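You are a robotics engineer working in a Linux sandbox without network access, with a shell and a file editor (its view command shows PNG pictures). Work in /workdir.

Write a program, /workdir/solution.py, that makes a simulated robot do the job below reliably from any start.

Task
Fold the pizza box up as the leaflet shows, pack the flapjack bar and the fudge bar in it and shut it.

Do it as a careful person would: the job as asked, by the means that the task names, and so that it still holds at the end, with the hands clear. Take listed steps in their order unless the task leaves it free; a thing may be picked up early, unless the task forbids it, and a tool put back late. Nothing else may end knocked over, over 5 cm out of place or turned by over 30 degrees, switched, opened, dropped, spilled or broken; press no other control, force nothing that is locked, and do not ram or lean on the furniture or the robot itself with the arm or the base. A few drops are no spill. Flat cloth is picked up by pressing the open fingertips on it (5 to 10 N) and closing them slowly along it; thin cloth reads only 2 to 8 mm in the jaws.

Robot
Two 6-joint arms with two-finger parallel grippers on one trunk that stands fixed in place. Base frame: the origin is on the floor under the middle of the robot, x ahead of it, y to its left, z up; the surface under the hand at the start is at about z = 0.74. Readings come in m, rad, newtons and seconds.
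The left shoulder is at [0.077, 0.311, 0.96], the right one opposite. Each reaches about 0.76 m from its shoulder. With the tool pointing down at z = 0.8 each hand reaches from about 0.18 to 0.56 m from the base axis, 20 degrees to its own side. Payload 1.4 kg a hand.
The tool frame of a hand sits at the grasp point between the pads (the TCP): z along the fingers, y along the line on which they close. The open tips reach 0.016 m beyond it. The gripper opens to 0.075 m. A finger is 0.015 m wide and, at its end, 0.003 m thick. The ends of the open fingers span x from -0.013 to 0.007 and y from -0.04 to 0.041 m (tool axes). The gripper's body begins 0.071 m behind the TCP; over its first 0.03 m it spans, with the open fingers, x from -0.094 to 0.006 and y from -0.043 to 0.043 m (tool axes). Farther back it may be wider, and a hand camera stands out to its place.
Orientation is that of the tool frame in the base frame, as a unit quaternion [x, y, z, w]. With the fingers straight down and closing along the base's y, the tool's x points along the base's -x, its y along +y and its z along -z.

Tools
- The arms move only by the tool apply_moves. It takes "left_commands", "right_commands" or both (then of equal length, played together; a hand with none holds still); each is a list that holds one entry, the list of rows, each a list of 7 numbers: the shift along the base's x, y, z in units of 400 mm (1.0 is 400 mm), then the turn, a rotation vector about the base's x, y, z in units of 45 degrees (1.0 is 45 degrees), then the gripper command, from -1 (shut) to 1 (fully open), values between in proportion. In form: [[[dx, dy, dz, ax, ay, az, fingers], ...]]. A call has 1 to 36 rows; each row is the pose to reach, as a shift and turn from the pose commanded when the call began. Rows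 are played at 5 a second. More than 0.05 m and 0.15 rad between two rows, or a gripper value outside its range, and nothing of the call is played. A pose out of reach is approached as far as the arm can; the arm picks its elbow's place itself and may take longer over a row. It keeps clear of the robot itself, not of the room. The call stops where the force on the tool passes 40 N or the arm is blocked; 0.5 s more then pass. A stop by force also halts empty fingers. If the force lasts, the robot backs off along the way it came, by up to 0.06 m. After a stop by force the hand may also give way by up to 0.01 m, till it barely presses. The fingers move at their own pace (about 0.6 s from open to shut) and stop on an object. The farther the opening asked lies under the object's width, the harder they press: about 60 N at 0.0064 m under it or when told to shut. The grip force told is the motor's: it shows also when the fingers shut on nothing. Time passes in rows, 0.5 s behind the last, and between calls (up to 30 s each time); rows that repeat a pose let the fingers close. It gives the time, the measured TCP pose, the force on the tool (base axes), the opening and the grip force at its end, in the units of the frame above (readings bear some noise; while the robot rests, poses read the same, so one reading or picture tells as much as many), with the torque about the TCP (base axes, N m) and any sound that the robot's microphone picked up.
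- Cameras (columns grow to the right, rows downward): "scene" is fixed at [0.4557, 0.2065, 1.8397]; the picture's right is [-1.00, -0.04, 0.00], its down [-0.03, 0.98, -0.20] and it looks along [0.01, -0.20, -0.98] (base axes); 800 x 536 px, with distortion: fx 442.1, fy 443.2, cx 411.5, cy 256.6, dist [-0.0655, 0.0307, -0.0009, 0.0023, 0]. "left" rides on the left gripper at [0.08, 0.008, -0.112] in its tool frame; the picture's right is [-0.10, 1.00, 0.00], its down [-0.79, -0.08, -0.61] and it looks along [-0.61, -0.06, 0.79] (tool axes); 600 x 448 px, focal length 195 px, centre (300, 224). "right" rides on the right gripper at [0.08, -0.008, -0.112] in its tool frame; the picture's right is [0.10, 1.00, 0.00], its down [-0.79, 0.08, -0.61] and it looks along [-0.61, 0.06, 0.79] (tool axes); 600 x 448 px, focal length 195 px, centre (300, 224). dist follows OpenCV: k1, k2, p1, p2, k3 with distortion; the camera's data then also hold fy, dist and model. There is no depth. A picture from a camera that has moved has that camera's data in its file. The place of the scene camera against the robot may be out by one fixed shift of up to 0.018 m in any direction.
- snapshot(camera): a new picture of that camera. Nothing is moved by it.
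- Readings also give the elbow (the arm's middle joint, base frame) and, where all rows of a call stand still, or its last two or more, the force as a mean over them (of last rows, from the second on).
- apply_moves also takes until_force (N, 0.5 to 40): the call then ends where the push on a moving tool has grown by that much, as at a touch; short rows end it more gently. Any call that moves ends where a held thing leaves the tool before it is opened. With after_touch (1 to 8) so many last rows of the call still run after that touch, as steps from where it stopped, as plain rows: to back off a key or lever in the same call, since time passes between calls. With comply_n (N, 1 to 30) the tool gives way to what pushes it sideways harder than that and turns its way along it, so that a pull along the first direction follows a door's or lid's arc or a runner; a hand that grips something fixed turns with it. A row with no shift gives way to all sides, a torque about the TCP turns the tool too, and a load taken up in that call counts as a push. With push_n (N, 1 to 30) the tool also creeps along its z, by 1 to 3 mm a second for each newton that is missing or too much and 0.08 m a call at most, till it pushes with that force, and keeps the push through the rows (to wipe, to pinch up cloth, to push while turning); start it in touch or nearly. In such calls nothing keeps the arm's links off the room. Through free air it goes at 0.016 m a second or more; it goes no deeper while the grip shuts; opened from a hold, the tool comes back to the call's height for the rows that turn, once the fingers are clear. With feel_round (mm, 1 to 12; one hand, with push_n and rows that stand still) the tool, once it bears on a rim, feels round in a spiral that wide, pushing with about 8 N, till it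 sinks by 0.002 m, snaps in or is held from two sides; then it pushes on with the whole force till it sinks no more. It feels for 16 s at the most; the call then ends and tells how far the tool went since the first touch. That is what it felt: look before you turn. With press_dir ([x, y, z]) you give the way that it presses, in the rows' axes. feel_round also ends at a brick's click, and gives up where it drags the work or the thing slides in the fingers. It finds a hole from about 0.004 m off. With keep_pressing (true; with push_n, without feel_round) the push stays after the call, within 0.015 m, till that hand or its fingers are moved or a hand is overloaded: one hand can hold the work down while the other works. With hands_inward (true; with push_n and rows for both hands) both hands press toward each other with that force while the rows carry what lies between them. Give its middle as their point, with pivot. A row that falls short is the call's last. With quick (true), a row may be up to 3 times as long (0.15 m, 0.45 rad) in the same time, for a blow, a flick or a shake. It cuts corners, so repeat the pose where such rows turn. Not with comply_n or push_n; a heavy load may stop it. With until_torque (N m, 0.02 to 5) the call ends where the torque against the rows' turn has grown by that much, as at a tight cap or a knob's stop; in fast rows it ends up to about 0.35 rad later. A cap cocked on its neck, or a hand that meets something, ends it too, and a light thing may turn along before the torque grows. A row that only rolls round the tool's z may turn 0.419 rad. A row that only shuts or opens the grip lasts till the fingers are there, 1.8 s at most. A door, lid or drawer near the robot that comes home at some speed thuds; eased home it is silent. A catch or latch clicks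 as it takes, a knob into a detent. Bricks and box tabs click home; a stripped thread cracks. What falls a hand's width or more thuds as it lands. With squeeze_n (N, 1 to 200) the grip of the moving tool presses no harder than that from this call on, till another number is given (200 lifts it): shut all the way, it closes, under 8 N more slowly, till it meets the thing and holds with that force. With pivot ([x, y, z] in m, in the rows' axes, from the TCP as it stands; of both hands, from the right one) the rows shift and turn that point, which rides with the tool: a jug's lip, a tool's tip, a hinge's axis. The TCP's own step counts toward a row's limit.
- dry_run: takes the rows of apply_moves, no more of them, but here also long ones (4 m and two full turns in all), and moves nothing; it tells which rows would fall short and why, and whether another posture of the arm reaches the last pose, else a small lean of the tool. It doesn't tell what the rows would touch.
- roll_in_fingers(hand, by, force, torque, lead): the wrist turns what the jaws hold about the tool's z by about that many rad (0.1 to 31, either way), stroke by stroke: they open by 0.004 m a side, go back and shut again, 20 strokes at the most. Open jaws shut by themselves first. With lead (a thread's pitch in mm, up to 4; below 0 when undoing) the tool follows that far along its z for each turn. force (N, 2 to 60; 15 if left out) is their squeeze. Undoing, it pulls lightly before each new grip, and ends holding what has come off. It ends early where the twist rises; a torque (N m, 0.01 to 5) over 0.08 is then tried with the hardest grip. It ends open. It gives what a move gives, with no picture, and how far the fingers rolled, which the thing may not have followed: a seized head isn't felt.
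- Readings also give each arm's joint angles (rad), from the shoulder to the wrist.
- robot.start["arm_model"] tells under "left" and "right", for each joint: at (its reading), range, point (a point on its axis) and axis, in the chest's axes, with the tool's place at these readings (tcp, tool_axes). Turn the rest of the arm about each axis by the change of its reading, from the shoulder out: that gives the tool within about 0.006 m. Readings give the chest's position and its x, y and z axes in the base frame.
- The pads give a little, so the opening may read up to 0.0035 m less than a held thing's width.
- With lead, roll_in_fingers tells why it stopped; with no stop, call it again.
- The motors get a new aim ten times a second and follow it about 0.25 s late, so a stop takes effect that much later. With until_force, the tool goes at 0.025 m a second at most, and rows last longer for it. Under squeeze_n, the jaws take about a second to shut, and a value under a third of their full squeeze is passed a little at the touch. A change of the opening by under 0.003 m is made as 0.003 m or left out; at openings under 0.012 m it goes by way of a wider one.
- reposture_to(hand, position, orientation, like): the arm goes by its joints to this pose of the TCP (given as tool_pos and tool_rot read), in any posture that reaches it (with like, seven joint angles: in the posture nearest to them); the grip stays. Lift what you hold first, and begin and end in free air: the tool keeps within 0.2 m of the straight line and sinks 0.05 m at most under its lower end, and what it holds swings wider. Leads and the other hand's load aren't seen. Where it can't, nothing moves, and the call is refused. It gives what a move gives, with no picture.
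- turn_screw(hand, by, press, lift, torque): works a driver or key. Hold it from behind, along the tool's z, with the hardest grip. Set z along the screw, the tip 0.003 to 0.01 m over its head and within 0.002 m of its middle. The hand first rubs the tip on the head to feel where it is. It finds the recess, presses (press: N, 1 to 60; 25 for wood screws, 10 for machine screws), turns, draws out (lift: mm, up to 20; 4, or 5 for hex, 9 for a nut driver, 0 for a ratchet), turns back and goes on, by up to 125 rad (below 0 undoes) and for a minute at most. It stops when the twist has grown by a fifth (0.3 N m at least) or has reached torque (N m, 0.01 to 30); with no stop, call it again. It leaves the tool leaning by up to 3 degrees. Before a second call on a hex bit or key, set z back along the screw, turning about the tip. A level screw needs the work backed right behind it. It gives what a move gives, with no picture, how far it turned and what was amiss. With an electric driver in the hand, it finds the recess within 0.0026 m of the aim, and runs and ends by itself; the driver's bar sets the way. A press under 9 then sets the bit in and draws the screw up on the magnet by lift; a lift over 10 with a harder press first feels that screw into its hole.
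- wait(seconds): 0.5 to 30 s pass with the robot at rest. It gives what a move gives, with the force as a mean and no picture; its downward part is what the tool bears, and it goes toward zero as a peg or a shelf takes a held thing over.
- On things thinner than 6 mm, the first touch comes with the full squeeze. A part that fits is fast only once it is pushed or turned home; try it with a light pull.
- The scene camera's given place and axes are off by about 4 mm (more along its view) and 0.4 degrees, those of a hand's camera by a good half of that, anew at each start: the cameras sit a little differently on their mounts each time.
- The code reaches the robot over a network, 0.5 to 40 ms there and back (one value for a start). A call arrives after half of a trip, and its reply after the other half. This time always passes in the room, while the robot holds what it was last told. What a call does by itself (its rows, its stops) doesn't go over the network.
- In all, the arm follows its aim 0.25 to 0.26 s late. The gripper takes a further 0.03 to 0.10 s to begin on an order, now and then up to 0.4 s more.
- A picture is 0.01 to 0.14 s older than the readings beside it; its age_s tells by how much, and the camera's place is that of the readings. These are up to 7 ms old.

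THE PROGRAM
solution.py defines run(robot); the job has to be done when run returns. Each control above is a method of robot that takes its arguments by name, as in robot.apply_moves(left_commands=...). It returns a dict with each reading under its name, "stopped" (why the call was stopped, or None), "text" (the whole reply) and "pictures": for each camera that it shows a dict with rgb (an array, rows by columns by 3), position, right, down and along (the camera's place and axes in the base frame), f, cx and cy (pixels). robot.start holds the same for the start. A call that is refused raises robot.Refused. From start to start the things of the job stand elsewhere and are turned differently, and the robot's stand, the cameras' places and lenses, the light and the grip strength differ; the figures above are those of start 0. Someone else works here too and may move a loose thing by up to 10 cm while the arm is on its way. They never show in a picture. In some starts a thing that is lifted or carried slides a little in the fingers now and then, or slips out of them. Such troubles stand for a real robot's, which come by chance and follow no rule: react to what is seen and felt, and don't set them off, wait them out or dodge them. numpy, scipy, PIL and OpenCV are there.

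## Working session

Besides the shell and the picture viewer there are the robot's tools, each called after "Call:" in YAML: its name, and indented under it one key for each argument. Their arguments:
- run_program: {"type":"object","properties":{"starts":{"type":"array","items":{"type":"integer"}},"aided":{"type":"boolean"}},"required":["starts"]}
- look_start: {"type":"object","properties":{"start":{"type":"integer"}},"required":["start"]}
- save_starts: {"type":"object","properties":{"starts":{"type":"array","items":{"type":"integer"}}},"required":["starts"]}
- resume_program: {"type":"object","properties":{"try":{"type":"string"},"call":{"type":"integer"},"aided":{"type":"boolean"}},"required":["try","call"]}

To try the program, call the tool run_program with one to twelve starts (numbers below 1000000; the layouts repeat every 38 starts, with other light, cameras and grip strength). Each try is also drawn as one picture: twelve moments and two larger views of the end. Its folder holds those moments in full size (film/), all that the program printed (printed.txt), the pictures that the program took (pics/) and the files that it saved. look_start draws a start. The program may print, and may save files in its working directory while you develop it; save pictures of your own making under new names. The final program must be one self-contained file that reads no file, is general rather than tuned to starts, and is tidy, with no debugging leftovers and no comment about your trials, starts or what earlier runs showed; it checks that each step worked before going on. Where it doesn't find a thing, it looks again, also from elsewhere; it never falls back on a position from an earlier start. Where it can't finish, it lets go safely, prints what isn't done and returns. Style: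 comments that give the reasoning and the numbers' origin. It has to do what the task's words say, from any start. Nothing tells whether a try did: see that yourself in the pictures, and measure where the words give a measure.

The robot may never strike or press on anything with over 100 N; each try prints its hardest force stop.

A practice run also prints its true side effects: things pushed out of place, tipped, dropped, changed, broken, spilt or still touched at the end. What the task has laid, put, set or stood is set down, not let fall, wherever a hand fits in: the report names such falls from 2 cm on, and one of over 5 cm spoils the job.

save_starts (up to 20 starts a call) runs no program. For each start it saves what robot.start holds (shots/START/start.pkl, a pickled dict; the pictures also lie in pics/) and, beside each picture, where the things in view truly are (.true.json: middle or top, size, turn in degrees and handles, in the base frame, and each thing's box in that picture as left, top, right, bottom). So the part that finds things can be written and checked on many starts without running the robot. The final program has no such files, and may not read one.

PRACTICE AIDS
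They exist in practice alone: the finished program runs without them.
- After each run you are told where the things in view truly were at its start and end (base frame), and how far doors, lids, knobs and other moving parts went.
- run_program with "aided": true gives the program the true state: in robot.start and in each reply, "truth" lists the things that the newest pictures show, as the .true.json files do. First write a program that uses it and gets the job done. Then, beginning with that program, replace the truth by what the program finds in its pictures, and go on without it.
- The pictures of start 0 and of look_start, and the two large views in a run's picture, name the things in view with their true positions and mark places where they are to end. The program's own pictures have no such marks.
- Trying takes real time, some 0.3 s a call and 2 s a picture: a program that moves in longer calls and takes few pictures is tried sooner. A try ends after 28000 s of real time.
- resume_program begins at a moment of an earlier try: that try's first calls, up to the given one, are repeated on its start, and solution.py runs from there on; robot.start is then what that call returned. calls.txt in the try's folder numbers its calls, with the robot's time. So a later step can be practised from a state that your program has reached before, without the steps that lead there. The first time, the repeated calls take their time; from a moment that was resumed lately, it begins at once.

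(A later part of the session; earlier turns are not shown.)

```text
truly, at the start (base frame, m): pizza box middle [0.374, -0.202, 0.741], turned 137.0 degrees; flapjack bar middle [0.54, -0.028, 0.748], turned 136.0 degrees; pizza box inside top [0.373, -0.203, 0.743], turned 137.0 degrees; fudge bar middle [0.672, -0.162, 0.748], turned -21.0 degrees; pizza box left back ear middle [0.376, -0.365, 0.741], turned to 0.0 degrees (shut 90.0, open 0.0); pizza box back wall middle [0.293, -0.289, 0.741], turned to -0.0 degrees (shut 90.0, open 0.0); pizza box left side middle [0.457, -0.279, 0.741], turned to 0.0 degrees (shut 90.0, open 0.0); pizza box left lid wing middle [0.289, -0.444, 0.741], turned to 0.0 degrees (shut 90.0, open 0.0); pizza box lid middle [0.216, -0.371, 0.741], turned to 0.0 degrees (shut 90.0, open 0.0); pizza box right front ear middle [0.371, -0.039, 0.741], turned to -0.0 degrees (shut 90.0, open 0.0); pizza box right back ear middle [0.211, -0.211, 0.741], turned to 0.0 degrees (shut 90.0, open 0.0); pizza box right side middle [0.291, -0.125, 0.741], turned to 0.0 degrees (shut 90.0, open 0.0); pizza box right lid wing middle [0.139, -0.304, 0.741], turned to 0.0 degrees (shut 90.0, open 0.0); leaflet middle [0.532, -0.54, 0.873], turned -122.0 degrees; pizza box left front ear middle [0.537, -0.193, 0.741], turned to -0.0 degrees (shut 90.0, open 0.0); pizza box front wall middle [0.455, -0.115, 0.741], turned to -0.0 degrees (shut 90.0, open 0.0)
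truly, at the end (base frame, m): pizza box middle [0.411, -0.074, 0.741], turned -179.0 degrees; flapjack bar middle [0.414, -0.111, 0.751], turned -179.0 degrees; fudge bar middle [0.415, -0.039, 0.751], turned 0.0 degrees; pizza box right back ear middle [0.356, -0.163, 0.768], turned to 91.1 degrees (shut 90.0, open 0.0); pizza box back wall middle [0.414, -0.167, 0.768], turned to 88.4 degrees (shut 90.0, open 0.0); leaflet middle [0.532, -0.54, 0.873], turned -122.0 degrees; pizza box right lid wing middle [0.33, -0.08, 0.77], turned to 90.5 degrees (shut 90.0, open 0.0); pizza box right side middle [0.325, -0.076, 0.768], turned to 89.6 degrees (shut 90.0, open 0.0); pizza box lid middle [0.412, -0.081, 0.791], turned to 93.8 degrees (shut 90.0, open 0.0); pizza box wall top middle [0.409, 0.014, 0.795], turned to 79.2 degrees (shut 90.0, open 0.0); pizza box left side middle [0.498, -0.072, 0.768], turned to 89.6 degrees (shut 90.0, open 0.0); pizza box front wall middle [0.409, 0.018, 0.768], turned to 89.6 degrees (shut 90.0, open 0.0)
truly, parts that move: pizza box left back ear turns from 90 (shut) to 0 (open) degrees: 0 at the start, -11.2 to 166 on the way, 90.8 at the end; pizza box back wall turns from 90 (shut) to 0 (open) degrees: -0 at the start, -0.6 to 90.5 on the way, 88.4 at the end; pizza box left side turns from 90 (shut) to 0 (open) degrees: 0 at the start, 0 to 140.1 on the way, 89.6 at the end; pizza box left lid wing turns from 90 (shut) to 0 (open) degrees: 0 at the start, 0 to 151.6 on the way, 89.1 at the end; pizza box lid turns from 90 (shut) to 0 (open) degrees: 0 at the start, -3.1 to 93.8 on the way, 93.8 at the end; pizza box right front ear turns from 90 (shut) to 0 (open) degrees: -0 at the start, -11.5 to 146.6 on the way, 89.7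 at the end; pizza box right back ear turns from 90 (shut) to 0 (open) degrees: 0 at the start, -11.5 to 164.6 on the way, 91.1 at the end; pizza box right side turns from 90 (shut) to 0 (open) degrees: 0 at the start, 0 to 140.2 on the way, 89.6 at the end
The box is folded, packed and shut.
Out of order: the back wall went up only after the wings had been folded.

start 89: the program ran to its end; ended at 1546 s after 669 calls; force stops 1, the hardest at 40 N; side effects: none; picture: runs/103_start89/film.png
truly, at the start (base frame, m): pizza box middle [0.351, -0.205, 0.741], turned 141.0 degrees; flapjack bar middle [0.459, 0.143, 0.748], turned -34.0 degrees; pizza box inside top [0.35, -0.207, 0.743], turned 141.0 degrees; fudge bar middle [0.693, 0.01, 0.748], turned -80.0 degrees; pizza box back wall middle [0.277, -0.298, 0.741], turned to -0.0 degrees (shut 90.0, open 0.0); pizza box right side middle [0.263, -0.135, 0.741], turned to 0.0 degrees (shut 90.0, open 0.0); pizza box left side middle [0.44, -0.276, 0.741], turned to 0.0 degrees (shut 90.0, open 0.0); pizza box right back ear middle [0.19, -0.226, 0.741], turned to 0.0 degrees (shut 90.0, open 0.0); pizza box left back ear middle [0.366, -0.368, 0.741], turned to 0.0 degrees (shut 90.0, open 0.0); pizza box front wall middle [0.425, -0.113, 0.741], turned to -0.0 degrees (shut 90.0, open 0.0); leaflet middle [0.517, -0.389, 0.873], turned -132.0 degrees; pizza box wall top middle [0.444, -0.09, 0.741], turned to -0.0 degrees (shut 90.0, open 0.0); pizza box right front ear middle [0.337, -0.043, 0.741], turned to -0.0 degrees (shut 90.0, open 0.0); pizza box lid middle [0.207, -0.386, 0.741], turned to 0.0 degrees (shut 90.0, open 0.0); pizza box left front ear middle [0.513, -0.184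, 0.741], turned to -0.0 degrees (shut 90.0, open 0.0); pizza box inner wall middle [0.462, -0.067, 0.741], turned to -0.0 degrees (shut 90.0, open 0.0)
truly, at the end (base frame, m): pizza box middle [0.425, 0.057, 0.741], turned 172.0 degrees; flapjack bar middle [0.388, 0.055, 0.751], turned -96.0 degrees; pizza box inside top [0.425, 0.055, 0.743], turned 172.0 degrees; fudge bar middle [0.457, 0.041, 0.751], turned -98.0 degrees; leaflet middle [0.519, -0.391, 0.873], turned -132.0 degrees; pizza box wall top middle [0.437, 0.144, 0.795], turned to 79.5 degrees (shut 90.0, open 0.0); pizza box front wall middle [0.437, 0.148, 0.768], turned to 89.6 degrees (shut 90.0, open 0.0); pizza box inner wall middle [0.436, 0.141, 0.77], turned to 99.6 degrees (shut 90.0, open 0.0); pizza box lid flap middle [0.436, 0.137, 0.766], turned to 87.0 degrees (shut 90.0, open 0.0); pizza box right side middle [0.339, 0.068, 0.768], turned to 89.5 degrees (shut 90.0, open 0.0); pizza box right lid wing middle [0.343, 0.064, 0.77], turned to 89.9 degrees (shut 90.0, open 0.0); pizza box lid middle [0.424, 0.051, 0.791], turned to 93.0 degrees (shut 90.0, open 0.0); pizza box right back ear middle [0.357, -0.024, 0.768], turned to 89.8 degrees (shut 90.0, open 0.0); pizza box back wall middle [0.413, -0.035, 0.768], turned to 89.2 degrees (shut 90.0, open 0.0)
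truly, parts that move: pizza box back wall turns from 90 (shut) to 0 (open) degrees: -0 at the start, -2.1 to 90.5 on the way, 89.2 at the end; pizza box right side turns from 90 (shut) to 0 (open) degrees: 0 at the start, 0 to 138 on the way, 89.5 at the end; pizza box left side turns from 90 (shut) to 0 (open) degrees: 0 at the start, 0 to 142.5 on the way, 89.7 at the end; pizza box right back ear turns from 90 (shut) to 0 (open) degrees: 0 at the start, -6.9 to 160.7 on the way, 89.8 at the end; pizza box left back ear turns from 90 (shut) to 0 (open) degrees: 0 at the start, -17.1 to 167.7 on the way, 94.6 at the end; pizza box front wall turns from 90 (shut) to 0 (open) degrees: -0 at the start, -0 to 92.4 on the way, 89.6 at the end; pizza box wall top turns from 90 (shut) to 0 (open) degrees: -0 at the start, -0 to 80.9 on the way, 79.5 at the end; pizza box right front ear turns from 90 (shut) to 0 (open) degrees: -0 at the start, -6.9 to 143.8 on the way, 89.6 at the end
The box is folded, packed and shut.

start 90: the program ran to its end; ended at 1298 s after 560 calls; force stops 0; side effects: none; picture: runs/103_start90/film.png
truly, at the start (base frame, m): pizza box middle [0.317, -0.191, 0.741], turned -160.0 degrees; flapjack bar middle [0.477, 0.087, 0.748], turned -7.0 degrees; pizza box inside top [0.317, -0.193, 0.743], turned -160.0 degrees; fudge bar middle [0.516, 0.217, 0.748], turned 120.0 degrees; pizza box front wall middle [0.275, -0.08, 0.741], turned to -0.0 degrees (shut 90.0, open 0.0); pizza box right side middle [0.211, -0.23, 0.741], turned to 0.0 degrees (shut 90.0, open 0.0); pizza box wall top middle [0.265, -0.052, 0.741], turned to -0.0 degrees (shut 90.0, open 0.0); pizza box right front ear middle [0.17, -0.12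, 0.741], turned to -0.0 degrees (shut 90.0, open 0.0); pizza box left side middle [0.423, -0.152, 0.741], turned to 0.0 degrees (shut 90.0, open 0.0); pizza box back wall middle [0.358, -0.302, 0.741], turned to -0.0 degrees (shut 90.0, open 0.0); pizza box inner wall middle [0.255, -0.025, 0.741], turned to -0.0 degrees (shut 90.0, open 0.0); pizza box left front ear middle [0.382, -0.041, 0.741], turned to -0.0 degrees (shut 90.0, open 0.0); pizza box right back ear middle [0.252, -0.341, 0.741], turned to 0.0 degrees (shut 90.0, open 0.0); pizza box left back ear middle [0.464, -0.262, 0.741], turned to 0.0 degrees (shut 90.0, open 0.0); pizza box lid middle [0.397, -0.408, 0.741], turned to 0.0 degrees (shut 90.0, open 0.0); pizza box right lid wing middle [0.302, -0.447, 0.741], turned to 0.0 degrees (shut 90.0, open 0.0)
truly, at the end (base frame, m): pizza box middle [0.438, 0.032, 0.741], turned 180.0 degrees; flapjack bar middle [0.439, -0.004, 0.751], turned -1.0 degrees; pizza box inside top [0.438, 0.03, 0.743], turned 180.0 degrees; fudge bar middle [0.44, 0.065, 0.751], turned 179.0 degrees; pizza box wall top middle [0.439, 0.12, 0.795], turned to 80.3 degrees (shut 90.0, open 0.0); pizza box front wall middle [0.439, 0.124, 0.768], turned to 89.6 degrees (shut 90.0, open 0.0); pizza box inner wall middle [0.439, 0.117, 0.77], turned to 98.9 degrees (shut 90.0, open 0.0); pizza box lid flap middle [0.439, 0.113, 0.766], turned to 87.5 degrees (shut 90.0, open 0.0); pizza box right back ear middle [0.38, -0.054, 0.768], turned to 93.7 degrees (shut 90.0, open 0.0); pizza box right side middle [0.352, 0.032, 0.768], turned to 89.7 degrees (shut 90.0, open 0.0); pizza box back wall middle [0.438, -0.06, 0.768], turned to 89.6 degrees (shut 90.0, open 0.0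); pizza box right lid wing middle [0.356, 0.03, 0.77], turned to 88.1 degrees (shut 90.0, open 0.0); pizza box lid middle [0.438, 0.027, 0.791], turned to 92.6 degrees (shut 90.0, open 0.0)
truly, parts that move: pizza box front wall turns from 90 (shut) to 0 (open) degrees: -0 at the start, -0.5 to 91.2 on the way, 89.6 at the end; pizza box right side turns from 90 (shut) to 0 (open) degrees: 0 at the start, 0 to 142.1 on the way, 89.7 at the end; pizza box wall top turns from 90 (shut) to 0 (open) degrees: -0 at the start, -0 to 81.7 on the way, 80.3 at the end; pizza box right front ear turns from 90 (shut) to 0 (open) degrees: -0 at the start, -16.3 to 151.2 on the way, 89.6 at the end; pizza box left side turns from 90 (shut) to 0 (open) degrees: 0 at the start, 0 to 139.4 on the way, 89.5 at the end; pizza box back wall turns from 90 (shut) to 0 (open) degrees: -0 at the start, -0.9 to 90.5 on the way, 89.6 at the end; pizza box inner wall turns from 90 (shut) to 0 (open) degrees: -0 at the start, -0.1 to 122.7 on the way, 98.9 at the end; pizza box left front ear turns from 90 (shut) to 0 (open) degrees: -0 at the start, -9.7 to 148 on the way, 89.6 at the end
The box is folded, packed and shut.

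start 91: the program ran to its end; ended at 1498 s after 650 calls; force stops 3, the hardest at 40 N; side effects: none; picture: runs/103_start91/film.png
truly, at the start (base frame, m): pizza box middle [0.424, -0.205, 0.741], turned 98.0 degrees; flapjack bar middle [0.591, 0.108, 0.748], turned -151.0 degrees; pizza box inside top [0.422, -0.205, 0.743], turned 98.0 degrees; fudge bar middle [0.47, 0.036, 0.748], turned -6.0 degrees; pizza box back wall middle [0.306, -0.22, 0.741], turned to -0.0 degrees (shut 90.0, open 0.0); pizza box right back ear middle [0.292, -0.108, 0.741], turned to 0.0 degrees (shut 90.0, open 0.0); pizza box lid middle [0.194, -0.235, 0.741], turned to 0.0 degrees (shut 90.0, open 0.0); pizza box right lid wing middle [0.177, -0.133, 0.741], turned to 0.0 degrees (shut 90.0, open 0.0); pizza box left back ear middle [0.322, -0.332, 0.741], turned to 0.0 degrees (shut 90.0, open 0.0); pizza box right side middle [0.409, -0.092, 0.741], turned to 0.0 degrees (shut 90.0, open 0.0); pizza box left lid wing middle [0.204, -0.337, 0.741], turned to 0.0 degrees (shut 90.0, open 0.0); pizza box left side middle [0.438, -0.317, 0.741], turned to -0.0 degrees (shut 90.0, open 0.0); pizza box front wall middle [0.541, -0.189, 0.741], turned to -0.0 degrees (shut 90.0, open 0.0); pizza box right front ear middle [0.525, -0.077, 0.741], turned to -0.0 degrees (shut 90.0, open 0.0); pizza box wall top middle [0.57, -0.185, 0.741], turned to -0.0 degrees (shut 90.0, open 0.0); pizza box left front ear middle [0.555, -0.301, 0.741], turned to -0.0 degrees (shut 90.0, open 0.0)
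truly, at the end (base frame, m): pizza box middle [0.446, -0.021, 0.741], turned 179.0 degrees; flapjack bar middle [0.477, -0.023, 0.751], turned 86.0 degrees; pizza box inside top [0.446, -0.023, 0.743], turned 179.0 degrees; fudge bar middle [0.412, -0.027, 0.751], turned -92.0 degrees; pizza box right back ear middle [0.388, -0.108, 0.768], turned to 90.8 degrees (shut 90.0, open 0.0); pizza box back wall middle [0.445, -0.113, 0.768], turned to 88.5 degrees (shut 90.0, open 0.0); pizza box wall top middle [0.448, 0.067, 0.795], turned to 80.3 degrees (shut 90.0, open 0.0); pizza box front wall middle [0.448, 0.071, 0.768], turned to 89.6 degrees (shut 90.0, open 0.0); pizza box inner wall middle [0.448, 0.064, 0.77], turned to 98.8 degrees (shut 90.0, open 0.0); pizza box lid flap middle [0.448, 0.059, 0.766], turned to 86.2 degrees (shut 90.0, open 0.0); pizza box right lid wing middle [0.364, -0.024, 0.77], turned to 88.6 degrees (shut 90.0, open 0.0); pizza box right side middle [0.36, -0.02, 0.768], turned to 89.6 degrees (shut 90.0, open 0.0); pizza box lid middle [0.446, -0.028, 0.791], turned to 93.7 degrees (shut 90.0, open 0.0); leaflet middle [0.676, -0.471, 0.873], turned -139.0 degrees
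truly, parts that move: pizza box back wall turns from 90 (shut) to 0 (open) degrees: -0 at the start, -0.8 to 90.6 on the way, 88.5 at the end; pizza box right back ear turns from 90 (shut) to 0 (open) degrees: 0 at the start, -11.2 to 165.9 on the way, 90.8 at the end; pizza box lid turns from 90 (shut) to 0 (open) degrees: 0 at the start, -5.1 to 94.1 on the way, 93.7 at the end; pizza box right lid wing turns from 90 (shut) to 0 (open) degrees: 0 at the start, 0 to 150.5 on the way, 88.6 at the end; pizza box left back ear turns from 90 (shut) to 0 (open) degrees: 0 at the start, -12.6 to 160.8 on the way, 90.8 at the end; pizza box right side turns from 90 (shut) to 0 (open) degrees: 0 at the start, 0 to 140.1 on the way, 89.6 at the end; pizza box left lid wing turns from 90 (shut) to 0 (open) degrees: 0 at the start, 0 to 154 on the way, 89 at the end; pizza box left side turns from 90 (shut) to 0 (open) degrees: -0 at the start, -0 to 140.8 on the way, 89.6 at the end
The box is folded, packed and shut.

start 92: the program ran to its end; ended at 1222 s after 515 calls; force stops 5, the hardest at 42 N; side effects: none; picture: runs/103_start92/film.png
truly, at the start (base frame, m): pizza box middle [0.387, -0.144, 0.741], turned 158.0 degrees; flapjack bar middle [0.295, 0.195, 0.748], turned 30.0 degrees; pizza box inside top [0.386, -0.145, 0.743], turned 158.0 degrees; fudge bar middle [0.592, 0.143, 0.748], turned 103.0 degrees; pizza box right side middle [0.282, -0.102, 0.741], turned to 0.0 degrees (shut 90.0, open 0.0); pizza box right front ear middle [0.325, 0.007, 0.741], turned to -0.0 degrees (shut 90.0, open 0.0); pizza box right back ear middle [0.238, -0.211, 0.741], turned to 0.0 degrees (shut 90.0, open 0.0); pizza box front wall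 middle [0.43, -0.034, 0.741], turned to -0.0 degrees (shut 90.0, open 0.0); pizza box back wall middle [0.343, -0.254, 0.741], turned to -0.0 degrees (shut 90.0, open 0.0); pizza box wall top middle [0.442, -0.006, 0.741], turned to -0.0 degrees (shut 90.0, open 0.0); pizza box inner wall middle [0.452, 0.021, 0.741], turned to -0.0 degrees (shut 90.0, open 0.0); pizza box left side middle [0.492, -0.186, 0.741], turned to -0.0 degrees (shut 90.0, open 0.0); pizza box left front ear middle [0.535, -0.077, 0.741], turned to -0.0 degrees (shut 90.0, open 0.0); pizza box left back ear middle [0.448, -0.295, 0.741], turned to 0.0 degrees (shut 90.0, open 0.0); pizza box right lid wing middle [0.204, -0.324, 0.741], turned to 0.0 degrees (shut 90.0, open 0.0); pizza box lid middle [0.301, -0.359, 0.741], turned to 0.0 degrees (shut 90.0, open 0.0)
truly, at the end (base frame, m): pizza box middle [0.434, 0.0, 0.741], turned 180.0 degrees; flapjack bar middle [0.466, -0.003, 0.751], turned -90.0 degrees; pizza box inside top [0.434, -0.002, 0.743], turned 180.0 degrees; fudge bar middle [0.398, -0.003, 0.751], turned 92.0 degrees; pizza box right back ear middle [0.376, -0.087, 0.768], turned to 93.0 degrees (shut 90.0, open 0.0); pizza box wall top middle [0.434, 0.088, 0.795], turned to 78.1 degrees (shut 90.0, open 0.0); pizza box front wall middle [0.434, 0.091, 0.768], turned to 89.6 degrees (shut 90.0, open 0.0); pizza box back wall middle [0.433, -0.093, 0.768], turned to 88.1 degrees (shut 90.0, open 0.0); pizza box inner wall middle [0.434, 0.084, 0.77], turned to 100.9 degrees (shut 90.0, open 0.0); pizza box lid flap middle [0.434, 0.08, 0.767], turned to 86.3 degrees (shut 90.0, open 0.0); pizza box right lid wing middle [0.351, -0.004, 0.771], turned to 88.2 degrees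 (shut 90.0, open 0.0); pizza box right side middle [0.347, 0.0, 0.768], turned to 89.7 degrees (shut 90.0, open 0.0)
truly, parts that move: pizza box right side turns from 90 (shut) to 0 (open) degrees: 0 at the start, 0 to 136.9 on the way, 89.7 at the end; pizza box right front ear turns from 90 (shut) to 0 (open) degrees: -0 at the start, -4.7 to 152.6 on the way, 89.6 at the end; pizza box right back ear turns from 90 (shut) to 0 (open) degrees: 0 at the start, -4.7 to 169.2 on the way, 93 at the end; pizza box front wall turns from 90 (shut) to 0 (open) degrees: -0 at the start, -0.1 to 93.3 on the way, 89.6 at the end; pizza box back wall turns from 90 (shut) to 0 (open) degrees: -0 at the start, -1.2 to 90.6 on the way, 88.1 at the end; pizza box wall top turns from 90 (shut) to 0 (open) degrees: -0 at the start, -0 to 79.9 on the way, 78.1 at the end; pizza box inner wall turns from 90 (shut) to 0 (open) degrees: -0 at the start, -0 to 123.2 on the way, 100.9 at the end; pizza box left side turns from 90 (shut) to 0 (open) degrees: -0 at the start, -0 to 140.1 on the way, 89.7 at the end
The box is folded, packed and shut.

start 93: the program ran to its end; ended at 1368 s after 595 calls; force stops 0; side effects: none; picture: runs/103_start93/film.png
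truly, at the start (base frame, m): pizza box middle [0.506, -0.183, 0.741], turned 166.0 degrees; flapjack bar middle [0.348, 0.101, 0.748], turned -95.0 degrees; pizza box inside top [0.505, -0.185, 0.743], turned 166.0 degrees; fudge bar middle [0.582, 0.195, 0.748], turned 95.0 degrees; pizza box lid flap middle [0.426, -0.513, 0.741], turned to 0.0 degrees (shut 90.0, open 0.0); pizza box right lid wing middle [0.35, -0.387, 0.741], turned to 0.0 degrees (shut 90.0, open 0.0); pizza box lid middle [0.451, -0.408, 0.741], turned to 0.0 degrees (shut 90.0, open 0.0); pizza box left lid wing middle [0.55, -0.436, 0.741], turned to 0.0 degrees (shut 90.0, open 0.0); pizza box right back ear middle [0.368, -0.271, 0.741], turned to 0.0 degrees (shut 90.0, open 0.0); pizza box back wall middle [0.478, -0.298, 0.741], turned to -0.0 degrees (shut 90.0, open 0.0); pizza box left back ear middle [0.588, -0.324, 0.741], turned to 0.0 degrees (shut 90.0, open 0.0)
truly, at the end (base frame, m): pizza box middle [0.454, -0.003, 0.741], turned 179.0 degrees; flapjack bar middle [0.42, -0.008, 0.751], turned 90.0 degrees; fudge bar middle [0.488, -0.011, 0.751], turned 87.0 degrees; pizza box right back ear middle [0.395, -0.088, 0.768], turned to 94.2 degrees (shut 90.0, open 0.0); pizza box wall top middle [0.457, 0.085, 0.795], turned to 79.0 degrees (shut 90.0, open 0.0); pizza box back wall middle [0.452, -0.095, 0.768], turned to 88.2 degrees (shut 90.0, open 0.0); pizza box front wall middle [0.457, 0.089, 0.768], turned to 89.6 degrees (shut 90.0, open 0.0); pizza box inner wall middle [0.457, 0.082, 0.77], turned to 100.1 degrees (shut 90.0, open 0.0); pizza box lid flap middle [0.456, 0.077, 0.768], turned to 86.7 degrees (shut 90.0, open 0.0); pizza box right lid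 wing middle [0.372, -0.005, 0.771], turned to 88.7 degrees (shut 90.0, open 0.0); pizza box right side middle [0.368, -0.001, 0.768], turned to 89.7 degrees (shut 90.0, open 0.0)
truly, parts that move: pizza box lid flap turns from 90 (shut) to 0 (open) degrees: 0 at the start, 0 to 130.2 on the way, 86.7 at the end; pizza box right lid wing turns from 90 (shut) to 0 (open) degrees: 0 at the start, 0 to 150.4 on the way, 88.7 at the end; pizza box lid turns from 90 (shut) to 0 (open) degrees: 0 at the start, -4.2 to 93.3 on the way, 93.3 at the end; pizza box left lid wing turns from 90 (shut) to 0 (open) degrees: 0 at the start, 0 to 152.8 on the way, 91 at the end; pizza box right back ear turns from 90 (shut) to 0 (open) degrees: 0 at the start, -8.1 to 163.7 on the way, 94.2 at the end; pizza box back wall turns from 90 (shut) to 0 (open) degrees: -0 at the start, -0.9 to 90.6 on the way, 88.2 at the end; pizza box left back ear turns from 90 (shut) to 0 (open) degrees: 0 at the start, -17.5 to 165.5 on the way, 90.2 at the end; pizza box right side turns from 90 (shut) to 0 (open) degrees: 0 at the start, 0 to 140 on the way, 89.7 at the end
The box is folded, packed and shut.

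start 94: the program ran to its end; ended at 1452 s after 617 calls; force stops 0; side effects: none; picture: runs/103_start94/film.png
truly, at the start (base frame, m): pizza box middle [0.367, -0.144, 0.741], turned 110.0 degrees; flapjack bar middle [0.492, 0.161, 0.748], turned -122.0 degrees; pizza box inside top [0.366, -0.145, 0.743], turned 110.0 degrees; fudge bar middle [0.583, 0.069, 0.748], turned -179.0 degrees; pizza box back wall middle [0.256, -0.185, 0.741], turned to -0.0 degrees (shut 90.0, open 0.0); pizza box right side middle [0.328, -0.038, 0.741], turned to 0.0 degrees (shut 90.0, open 0.0); pizza box right back ear middle [0.218, -0.079, 0.741], turned to 0.0 degrees (shut 90.0, open 0.0); pizza box left side middle [0.406, -0.251, 0.741], turned to 0.0 degrees (shut 90.0, open 0.0); pizza box left back ear middle [0.296, -0.291, 0.741], turned to 0.0 degrees (shut 90.0, open 0.0); pizza box front wall middle [0.478, -0.104, 0.741], turned to -0.0 degrees (shut 90.0, open 0.0); pizza box lid middle [0.15, -0.224, 0.741], turned to 0.0 degrees (shut 90.0, open 0.0); pizza box right front ear middle [0.438, 0.002, 0.741], turned to -0.0 degrees (shut 90.0, open 0.0); pizza box right lid wing middle [0.111, -0.129, 0.741], turned to 0.0 degrees (shut 90.0, open 0.0); pizza box wall top middle [0.506, -0.093, 0.741], turned to -0.0 degrees (shut 90.0, open 0.0); pizza box left front ear middle [0.517, -0.21, 0.741], turned to -0.0 degrees (shut 90.0, open 0.0); pizza box left lid wing middle [0.182, -0.322, 0.741], turned to 0.0 degrees (shut 90.0, open 0.0)
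truly, at the end (base frame, m): pizza box middle [0.429, 0.056, 0.741], turned 173.0 degrees; flapjack bar middle [0.425, 0.02, 0.751], turned 173.0 degrees; pizza box inside top [0.429, 0.055, 0.743], turned 173.0 degrees; fudge bar middle [0.435, 0.088, 0.751], turned 171.0 degrees; pizza box wall top middle [0.441, 0.144, 0.795], turned to 82.5 degrees (shut 90.0, open 0.0); pizza box front wall middle [0.441, 0.147, 0.768], turned to 89.5 degrees (shut 90.0, open 0.0); pizza box inner wall middle [0.44, 0.14, 0.769], turned to 96.6 degrees (shut 90.0, open 0.0); leaflet middle [0.595, -0.317, 0.873], turned -130.0 degrees; pizza box lid flap middle [0.44, 0.136, 0.766], turned to 86.0 degrees (shut 90.0, open 0.0); pizza box right side middle [0.344, 0.067, 0.768], turned to 89.7 degrees (shut 90.0, open 0.0); pizza box right lid wing middle [0.348, 0.063, 0.77], turned to 89.7 degrees (shut 90.0, open 0.0); pizza box lid middle [0.429, 0.05, 0.791], turned to 93.9 degrees (shut 90.0, open 0.0); pizza box right back ear middle [0.362, -0.023, 0.768], turned to 91.3 degrees (shut 90.0, open 0.0); pizza box back wall middle [0.418, -0.035, 0.768], turned to 88.2 degrees (shut 90.0, open 0.0)
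truly, parts that move: pizza box back wall turns from 90 (shut) to 0 (open) degrees: -0 at the start, -1 to 90.7 on the way, 88.2 at the end; pizza box right side turns from 90 (shut) to 0 (open) degrees: 0 at the start, 0 to 138.8 on the way, 89.7 at the end; pizza box right back ear turns from 90 (shut) to 0 (open) degrees: 0 at the start, -8.5 to 165.8 on the way, 91.3 at the end; pizza box left side turns from 90 (shut) to 0 (open) degrees: 0 at the start, 0 to 159.9 on the way, 89.7 at the end; pizza box left back ear turns from 90 (shut) to 0 (open) degrees: 0 at the start, -74.8 to 0 on the way, -41.9 at the end; pizza box front wall turns from 90 (shut) to 0 (open) degrees: -0 at the start, -0.1 to 92.4 on the way, 89.5 at the end; pizza box lid turns from 90 (shut) to 0 (open) degrees: 0 at the start, -3.6 to 93.9 on the way, 93.9 at the end; pizza box right front ear turns from 90 (shut) to 0 (open) degrees: -0 at the start, -8.5 to 148 on the way, 89.6 at the end
The box is folded, packed and shut.

start 95: the program ran to its end; ended at 1510 s after 614 calls; force stops 2, the hardest at 40 N; side effects: none; picture: runs/103_start95/film.png
truly, at the start (base frame, m): pizza box middle [0.361, -0.074, 0.741], turned 127.0 degrees; flapjack bar middle [0.603, 0.25, 0.748], turned -26.0 degrees; pizza box inside top [0.36, -0.075, 0.743], turned 127.0 degrees; fudge bar middle [0.697, 0.121, 0.748], turned 144.0 degrees; pizza box back wall middle [0.266, -0.144, 0.741], turned to -0.0 degrees (shut 90.0, open 0.0); pizza box left back ear middle [0.334, -0.234, 0.741], turned to 0.0 degrees (shut 90.0, open 0.0); pizza box left side middle [0.428, -0.164, 0.741], turned to 0.0 degrees (shut 90.0, open 0.0); pizza box right back ear middle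 [0.199, -0.053, 0.741], turned to 0.0 degrees (shut 90.0, open 0.0); pizza box right side middle [0.293, 0.017, 0.741], turned to 0.0 degrees (shut 90.0, open 0.0); pizza box lid middle [0.175, -0.212, 0.741], turned to 0.0 degrees (shut 90.0, open 0.0); pizza box right front ear middle [0.388, 0.087, 0.741], turned to -0.0 degrees (shut 90.0, open 0.0); pizza box left lid wing middle [0.234, -0.296, 0.741], turned to 0.0 degrees (shut 90.0, open 0.0); pizza box front wall middle [0.456, -0.003, 0.741], turned to -0.0 degrees (shut 90.0, open 0.0); pizza box right lid wing middle [0.111, -0.131, 0.741], turned to 0.0 degrees (shut 90.0, open 0.0); pizza box left front ear middle [0.523, -0.094, 0.741], turned to -0.0 degrees (shut 90.0, open 0.0); pizza box wall top middle [0.48, 0.015, 0.741], turned to -0.0 degrees (shut 90.0, open 0.0)
truly, at the end (base frame, m): pizza box middle [0.35, -0.032, 0.741], turned 174.0 degrees; flapjack bar middle [0.347, -0.069, 0.751], turned -6.0 degrees; pizza box inside top [0.35, -0.034, 0.743], turned 174.0 degrees; fudge bar middle [0.363, -0.003, 0.751], turned 174.0 degrees; pizza box back wall middle [0.34, -0.124, 0.768], turned to 88.1 degrees (shut 90.0, open 0.0); pizza box right back ear middle [0.283, -0.113, 0.768], turned to 89.9 degrees (shut 90.0, open 0.0); leaflet middle [0.606, -0.297, 0.873], turned -140.0 degrees; pizza box wall top middle [0.359, 0.056, 0.795], turned to 79.7 degrees (shut 90.0, open 0.0); pizza box front wall middle [0.36, 0.059, 0.768], turned to 89.6 degrees (shut 90.0, open 0.0); pizza box lid middle [0.349, -0.039, 0.794], turned to 91.9 degrees (shut 90.0, open 0.0); pizza box inner wall middle [0.359, 0.052, 0.77], turned to 99.4 degrees (shut 90.0, open 0.0); pizza box lid flap middle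 [0.358, 0.048, 0.772], turned to 88.0 degrees (shut 90.0, open 0.0); pizza box right lid wing middle [0.268, -0.026, 0.774], turned to 90.0 degrees (shut 90.0, open 0.0); pizza box right side middle [0.263, -0.023, 0.768], turned to 89.5 degrees (shut 90.0, open 0.0); pizza box left lid wing middle [0.431, -0.044, 0.774], turned to 88.5 degrees (shut 90.0, open 0.0); pizza box left side middle [0.436, -0.041, 0.768], turned to 89.7 degrees (shut 90.0, open 0.0)
truly, parts that move: pizza box back wall turns from 90 (shut) to 0 (open) degrees: -0 at the start, -1.6 to 90.5 on the way, 88.1 at the end; pizza box left back ear turns from 90 (shut) to 0 (open) degrees: 0 at the start, -18.2 to 172 on the way, 94.2 at the end; pizza box left side turns from 90 (shut) to 0 (open) degrees: 0 at the start, 0 to 142.9 on the way, 89.7 at the end; pizza box right back ear turns from 90 (shut) to 0 (open) degrees: 0 at the start, -19.3 to 162.3 on the way, 89.9 at the end; pizza box right side turns from 90 (shut) to 0 (open) degrees: 0 at the start, 0 to 144.8 on the way, 89.5 at the end; pizza box lid turns from 90 (shut) to 0 (open) degrees: 0 at the start, -7.1 to 91.9 on the way, 91.9 at the end; pizza box right front ear turns from 90 (shut) to 0 (open) degrees: -0 at the start, -19 to 150.3 on the way, 89.6 at the end; pizza box left lid wing turns from 90 (shut) to 0 (open) degrees: 0 at the start, 0 to 151.5 on the way, 88.5 at the end
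The box is folded, packed and shut.

start 96: the program ran to its end; ended at 1340 s after 601 calls; force stops 2, the hardest at 40 N; side effects: none; picture: runs/103_start96/film.png
truly, at the start (base frame, m): pizza box middle [0.354, -0.17, 0.741], turned 173.0 degrees; flapjack bar middle [0.369, 0.093, 0.748], turned 178.0 degrees; pizza box inside top [0.354, -0.172, 0.743], turned 173.0 degrees; fudge bar middle [0.511, 0.202, 0.748], turned 54.0 degrees; pizza box front wall middle [0.369, -0.053, 0.741], turned to -0.0 degrees (shut 90.0, open 0.0); pizza box left side middle [0.466, -0.184, 0.741], turned to 0.0 degrees (shut 90.0, open 0.0); pizza box right side middle [0.242, -0.156, 0.741], turned to 0.0 degrees (shut 90.0, open 0.0); pizza box back wall middle [0.339, -0.287, 0.741], turned to -0.0 degrees (shut 90.0, open 0.0); pizza box wall top middle [0.373, -0.023, 0.741], turned to -0.0 degrees (shut 90.0, open 0.0); pizza box left front ear middle [0.481, -0.068, 0.741], turned to -0.0 degrees (shut 90.0, open 0.0); pizza box right front ear middle [0.257, -0.039, 0.741], turned to -0.0 degrees (shut 90.0, open 0.0); pizza box inner wall middle [0.376, 0.006, 0.741], turned to -0.0 degrees (shut 90.0, open 0.0); pizza box left back ear middle [0.451, -0.301, 0.741], turned to 0.0 degrees (shut 90.0, open 0.0); pizza box right back ear middle [0.227, -0.272, 0.741], turned to 0.0 degrees (shut 90.0, open 0.0); pizza box lid middle [0.325, -0.399, 0.741], turned to 0.0 degrees (shut 90.0, open 0.0); pizza box left lid wing middle [0.426, -0.416, 0.741], turned to 0.0 degrees (shut 90.0, open 0.0)
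truly, at the end (base frame, m): pizza box middle [0.44, -0.002, 0.741], turned 179.0 degrees; flapjack bar middle [0.443, -0.035, 0.751], turned 178.0 degrees; pizza box inside top [0.44, -0.004, 0.743], turned 179.0 degrees; fudge bar middle [0.442, 0.031, 0.751], turned -2.0 degrees; pizza box right back ear middle [0.38, -0.089, 0.768], turned to 89.8 degrees (shut 90.0, open 0.0); pizza box wall top middle [0.442, 0.087, 0.795], turned to 82.3 degrees (shut 90.0, open 0.0); pizza box back wall middle [0.438, -0.094, 0.768], turned to 88.0 degrees (shut 90.0, open 0.0); pizza box front wall middle [0.442, 0.09, 0.768], turned to 89.5 degrees (shut 90.0, open 0.0); pizza box inner wall middle [0.442, 0.083, 0.769], turned to 96.9 degrees (shut 90.0, open 0.0); pizza box lid flap middle [0.442, 0.078, 0.766], turned to 85.7 degrees (shut 90.0, open 0.0); pizza box right lid wing middle [0.358, -0.004, 0.77], turned to 89.8 degrees (shut 90.0, open 0.0); pizza box right side middle [0.353, 0.0, 0.768], turned to 89.6 degrees (shut 90.0, open 0.0)
truly, parts that move: pizza box front wall turns from 90 (shut) to 0 (open) degrees: -0 at the start, -0.1 to 91 on the way, 89.5 at the end; pizza box left side turns from 90 (shut) to 0 (open) degrees: 0 at the start, 0 to 141.8 on the way, 89.6 at the end; pizza box right side turns from 90 (shut) to 0 (open) degrees: 0 at the start, 0 to 141.8 on the way, 89.6 at the end; pizza box back wall turns from 90 (shut) to 0 (open) degrees: -0 at the start, -1.1 to 90.5 on the way, 88 at the end; pizza box wall top turns from 90 (shut) to 0 (open) degrees: -0 at the start, -0.5 to 83.4 on the way, 82.3 at the end; pizza box left front ear turns from 90 (shut) to 0 (open) degrees: -0 at the start, -14.9 to 143.6 on the way, 89.6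 at the end; pizza box right front ear turns from 90 (shut) to 0 (open) degrees: -0 at the start, -14.8 to 150 on the way, 89.6 at the end; pizza box inner wall turns from 90 (shut) to 0 (open) degrees: -0 at the start, -0.1 to 122.9 on the way, 96.9 at the end
The box is folded, packed and shut.
```

View /workdir/runs/103_start94/film.png

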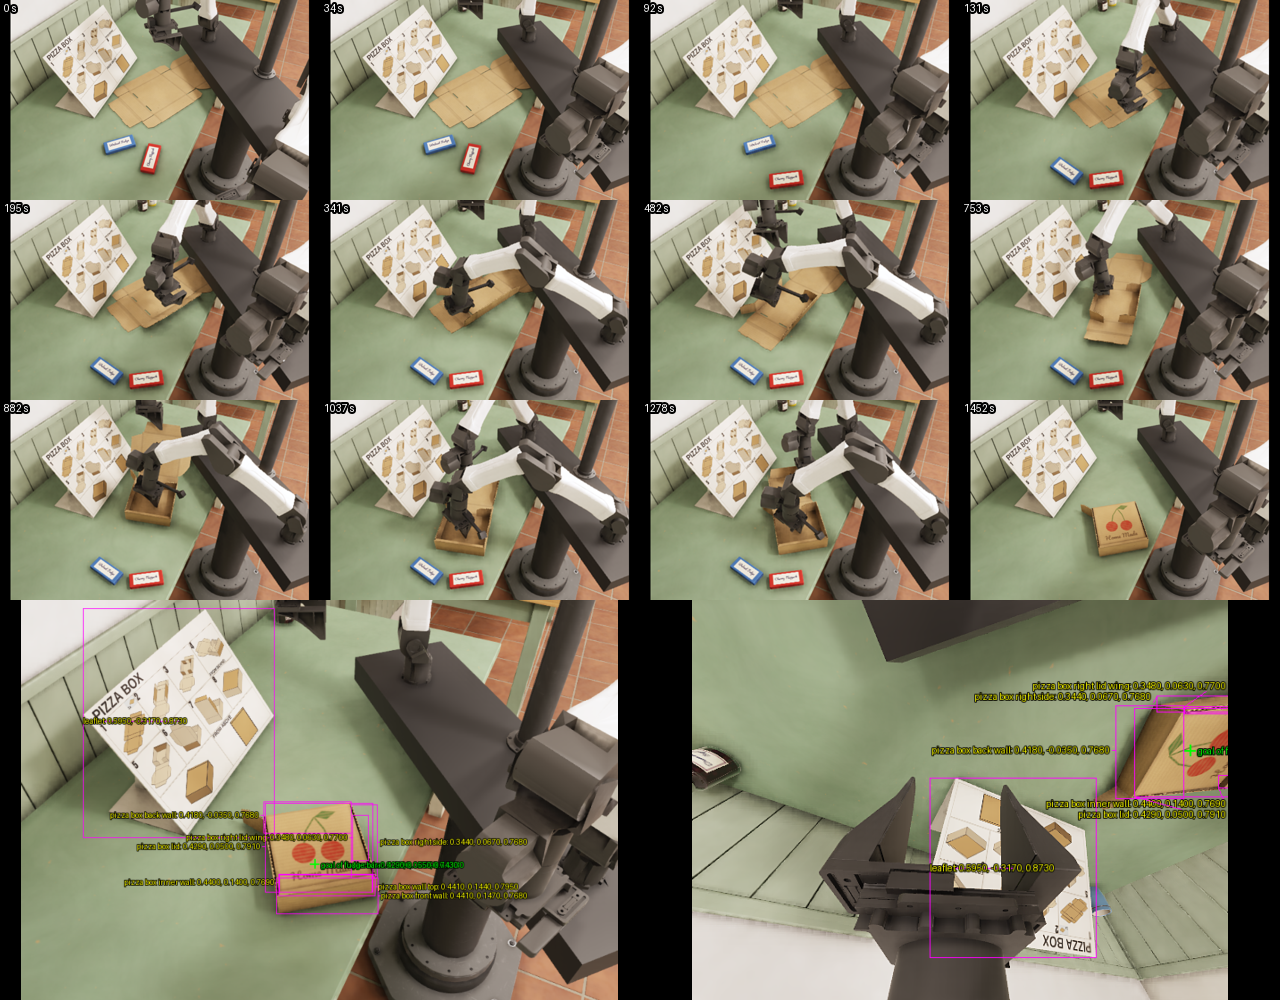

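```bash
cd /workdir; ls runs/103_start94 runs/103_start94/film; ls runs/103_start94/pics | wc -l; head -5 runs/103_start94/calls.txt | cut -c1-250; cat dev/dbg.py | cut -c1-260; cat dev/mk.sh dev/sum.sh
```

```text
runs/103_start94:
calls.txt
film
film.png
pics
printed.txt
solution.py

runs/103_start94/film:
00_0s.png
01_34s.png
02_92s.png
03_131s.png
04_195s.png
05_341s.png
06_482s.png
07_753s.png
08_882s.png
09_1037s.png
10_1278s.png
11_1452s.png
286
1 1.8 s apply_moves
2 4.1 s apply_moves
3 4.1 s snapshot
4 6.0 s snapshot
5 6.1 s snapshot
import pickle,builtins,os,time
np.set_printoptions(suppress=True,linewidth=200,precision=1)
TRUE={'front':'front wall','top':'wall top','inner':'inner wall','back':'back wall','lid':'lid','flap':'lid flap','side+':'right side','side-':'left side','fear+':'right front ear','fear-':'left front ear','bear+':'right back ear','bear-':'left back ear','wing
_f=open('out.txt','w')
_stuck=[0]
def log(*a): _stuck[0]+=a[:1]==('STUCK',); builtins.print(*a,file=_f,flush=True)
def I(v): return ','.join('%.0f'%x for x in np.ravel(v)).replace('-0','0')
def I1(v): return ','.join('%.1f'%x for x in np.ravel(v))
def fmt(r): return '%.0f:'%r[0]+','.join(x[0] if isinstance(x,str) else I(x) for x in r[1])
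def tdict(r): return {t['name'].replace('pizza box ',''):t for t in r.get('truth',[])}
def tang(r):
    T=tdict(r); return {n:T[m]['now'] for n,m in TRUE.items() if m in T}
def truth_state(r):
    T=tdict(r)
    if 'pizza box' not in T: return None
    c=np.array(T['pizza box']['centre'])*1000; a=T['pizza box']['yaw']-90
    st=State([c[0],c[1],740],rot(Z,a),tang(r)); st.tilt=T['pizza box']['tilt']
    A=[];Bq=[]
    for n in('front','back','side+','side-'):
        if TRUE[n] in T: A.append([*PANELS[n][1],0]); Bq.append(np.array(T[TRUE[n]]['pivot'])*1000)
    if len(A)>=3 and st.tilt<1:
        A=np.array(A+[[0,0,0]]);Bq=np.array(Bq+[c]); a=A[:,0]+1j*A[:,1]; b=Bq[:,0]+1j*Bq[:,1]
        th=np.angle(((b-b.mean())*np.conj(a-a.mean())).sum()); cc=b.mean()-a.mean()*np.exp(1j*th)
        st.c[:2]=cc.real,cc.imag; st.R=turn([0,0,th])
    return st
_was={}; _shot=[None]; _cnt=[0]; _priors=[]
def tell(r): _shot[0]=r; _priors.clear()
def tstr(r):
    st=truth_state(r); out=[]
    for k,v in tang(r).items():
        if abs(v-_was.get(k,0))>=1.5: out.append('%s=%.0f'%(k,v)); _was[k]=v
    if st:
        B=np.r_[st.c[:2],azimuth(st.R[:,0])]
        if (abs(B-_was.get('B',0))>[4,4,2]).any(): out.append('B'+I(B)); _was['B']=B
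        if st.tilt: out.append('TILT%s'%st.tilt)
    return ' '.join(out)
def rep(b,h,tag='',at=None):
    st=b.est.box(); me=b.here(h); aim=b.aim[h]; at=aim.at if at is None else at
    loc=lambda p:(p-st.c)@st.R
    log('   ',tag,h[0],I(loc(me.point(at))),'e',I(loc(me.point(at))-loc(aim.point(at)) if getattr(b,'err_t',0)!=b.last['time_s'] else -b.err@st.R),'F',I(np.array(b.last[h+'_force'])@st.R),'w%.0f/%.0f'%(b.width(h),b.last[h+'_finger_force']),'|',tstr(b.last))
def draw(st,vw,sc=1):
    im=cv2.resize(vw.pic['rgb'][...,::-1],None,fx=sc,fy=sc); A=measure(st,vw,st.frames(),3)
    if A is None: return im
    E,q,n,idx,sil,ppm,d,good=A
    for qq,s,g in zip(q,sil,good): cv2.circle(im,tuple(int(x) for x in (qq+0.5)*sc),1,((255,0,0) if s else (255,255,0)) if g else (0,0,255),-1)
    return im
_STD=('head pan','stops so far','stopped in row','time_s','left_','right_','chest','right joints','left joints')
_note0=Body.note
def _note(s):
    _note0(s)
    x=[l for l in s.last['text'].split('\n') if not l.startswith(_STD)]
    if x or s.last['stopped']: log('   !!',(s.last['stopped'] or '').replace('the force on the tool passed its','').replace('; the commanded p','|')[11:(170 if 'blocked' in (s.last['stopped'] or '') else 62)],[l.replace('hand out of reach, approached as far as
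Body.note=_note
_see0=Belief.see
def _see(s,vw,*a,**k):
    _priors.append((s.x.copy(),s.P.copy(),a,k)); return _see0(s,vw,*a,**k)
Belief.see=_see
def record(b,vw,seen):
    _cnt[0]+=1; st=b.est.box(); T=truth_state(_shot[0]); bad=[]
    vw.p,vw.R=b.est.camera(vw.name,vw.pic,vw.tool,b.est.x)
    if T:
        d=way(place_of(T),place_of(st))
        if (abs(d)>[9,9,2]).any(): bad.append('B'+I(d))
    bad+=['%s:%.0f~%.0f'%(n,st.ang[n],b.est.doubt(n)) for n,a in tang(_shot[0]).items() if abs(st.ang[n]-a)>(4.5 if n not in('top','inner') else 12)]
    im=draw(st,vw); cv2.putText(im,'v%d'%_cnt[0],(250,16),0,0.55,(0,255,255),1); cv2.imwrite('v%03d_%s.jpg'%(_cnt[0],vw.name),im,[1,80])
    pickle.dump((vw.name,{**vw.pic,'rgb':cv2.imencode('.png',vw.pic['rgb'])[1],'grey':cv2.imencode('.png',(vw.grey*255).astype(np.uint8))[1],'edge':b.room.edge},vw.tool,[(x,P.astype(np.float32),a,k) for x,P,a,k in _priors[:3]],T and(place_of(T),T.ang)),open('v
    log('  v%d%s'%(_cnt[0],vw.name[0]),{True:'',False:'FAIL',None:'none'}[seen],'%.2f/%d'%(getattr(vw,'share',0),getattr(vw,'count',0)),tstr(_shot[0]) if T else '~'+bstr(st),'ERR '+' '.join(bad) if bad else '')
_bel={}
def bstr(st):
    out=[]
    for k,v in st.ang.items():
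        if abs(v-_bel.get(k,0))>=2.5: out.append('%s=%.0f'%(k,v)); _bel[k]=v
    if (abs(place_of(st)-_bel.get('B',0))>[5,5,2]).any(): out.append('B'+I(place_of(st))); _bel['B']=place_of(st)
    return ' '.join(out)
_n=[0]
def told(b,step,plan):
    log('#%s'%step.name,fmt(plan) if len(plan)>1 and plan[1] else plan[0],'hold '+I(plan[2]) if len(plan)>2 and plan[2] else '','t%.0f cpu%.0f'%(b.last['time_s'],time.process_time()))
_take0=take_step
def take_step(b,step):
    if b.tries[step.name]>=7 or _stuck[0]>=7: log('GIVE UP',step.name); b.tries[step.name]=9; return
    _n[0]+=1; save(b,str(_n[0])); log('@%d %s'%(_n[0],b.last['time_s'])); _take0(b,step)
def save(b,name):
    d={k:v for k,v in b.__dict__.items() if k not in('robot','last','vw')}; est=d.pop('est'); aim=d.pop('aim'); d['room']=d['room'].__dict__
    pickle.dump((d,est.__dict__,{h:a.__dict__ for h,a in aim.items()}),open('ck_%s.pkl'%name,'wb'))
def load(robot,path):
    b=Body.__new__(Body); d,e,aim=pickle.load(open(path,'rb')); b.outcomes=(); b.cargo={}; b.checked=False; b.cleared=set(); b.setbacks=Counter(); b.overloads=0; b.casts=dict.fromkeys(('scene',*HANDS),0); b.back_folded=False; b.__dict__.update(d); b.robot=robo
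    r=Room.__new__(Room); r.keep_out=[]; r.__dict__.update(b.room); b.room=r
    b.est=Belief.__new__(Belief); b.est.__dict__.update(e); b.aim={}
    for h,a in aim.items(): b.aim[h]=Pt.__new__(Pt); b.aim[h].__dict__.update(a)
    return b
def resume(robot,run,n):
    'run: folder name'
    global survey
    import glob
    b=load(robot,'/workdir/runs/%s/ck_%d.pkl'%(run,n)); survey=lambda b:None; _n[0]=n-1; return b
def tbar(name):
    t=tdict(_shot[0]).get(name+' bar'); return 'true '+I([*np.array(t['centre'])*1000,t['yaw'],t.get('tilt',0)]) if t else ''
def auto(robot,*runs):
    'resume from the checkpoint whose time matches'
    import glob
    for d in sorted(sum((glob.glob('/workdir/runs/%s*'%r) for r in runs),[])):
        if not os.path.exists(d+'/out.txt') or os.path.samefile(d,'.'): continue
        m=[int(l[1:].split()[0]) for l in open(d+'/out.txt') if l[0]=='@' and abs(float(l.split()[1])-robot.start['time_s'])<0.15]
        if m: log('resumed',d,m[0]); return resume(robot,os.path.basename(d),m[0])
    raise SystemExit('no checkpoint')
def only(robot,runs,n=1,until=lambda b:False):
    'resume and do n steps'
    global next_step
    b=auto(robot,*runs); first=_n[0]; ns=next_step
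    next_step=lambda b:None if _n[0]>=first+n or until(b) else ns(b)
    work(b)
cd /workdir; cat src/[a-y]_*.py dev/dbg.py dev/e.py > solution.py; python3 -c "import ast;ast.parse(open('solution.py').read())"
# brief: steps, troubles, wrong estimates
for d in runs/$1*; do echo == $d; grep -E '^#|STUCK|FAIL|GIVE|only|^shift|^slide|^draw|refind|TILT[5-9]|TILT[1-9][0-9]|blocked|OOR|click|seek' $d/out.txt | sed -E -e 's/ hold .* t/ t/' -e 's/ cpu.*//' -e 's/^(#[^:]*):([lr]),[^ ]*/\1\2/' -e "s/.*(left|right) OOR.*(other arm|body|posture|joint [0-9]).*/OOR \1 \2/" -e 's/^(shift .* -> [^ ]*) .*/\1/' -e 's/.*heard: (.*).\]/\1/' | awk '/FAIL|TILT/{if(++k>6)next} {print}' | head -90 | uniq -c | sed -E 's/^ *1 //; s/^ *([0-9]+) /\1x /' | cut -c1-${2:-80} | tr '\n' ';' | sed 's/  */ /g'; echo; tail -1 $d/printed.txt; done
```

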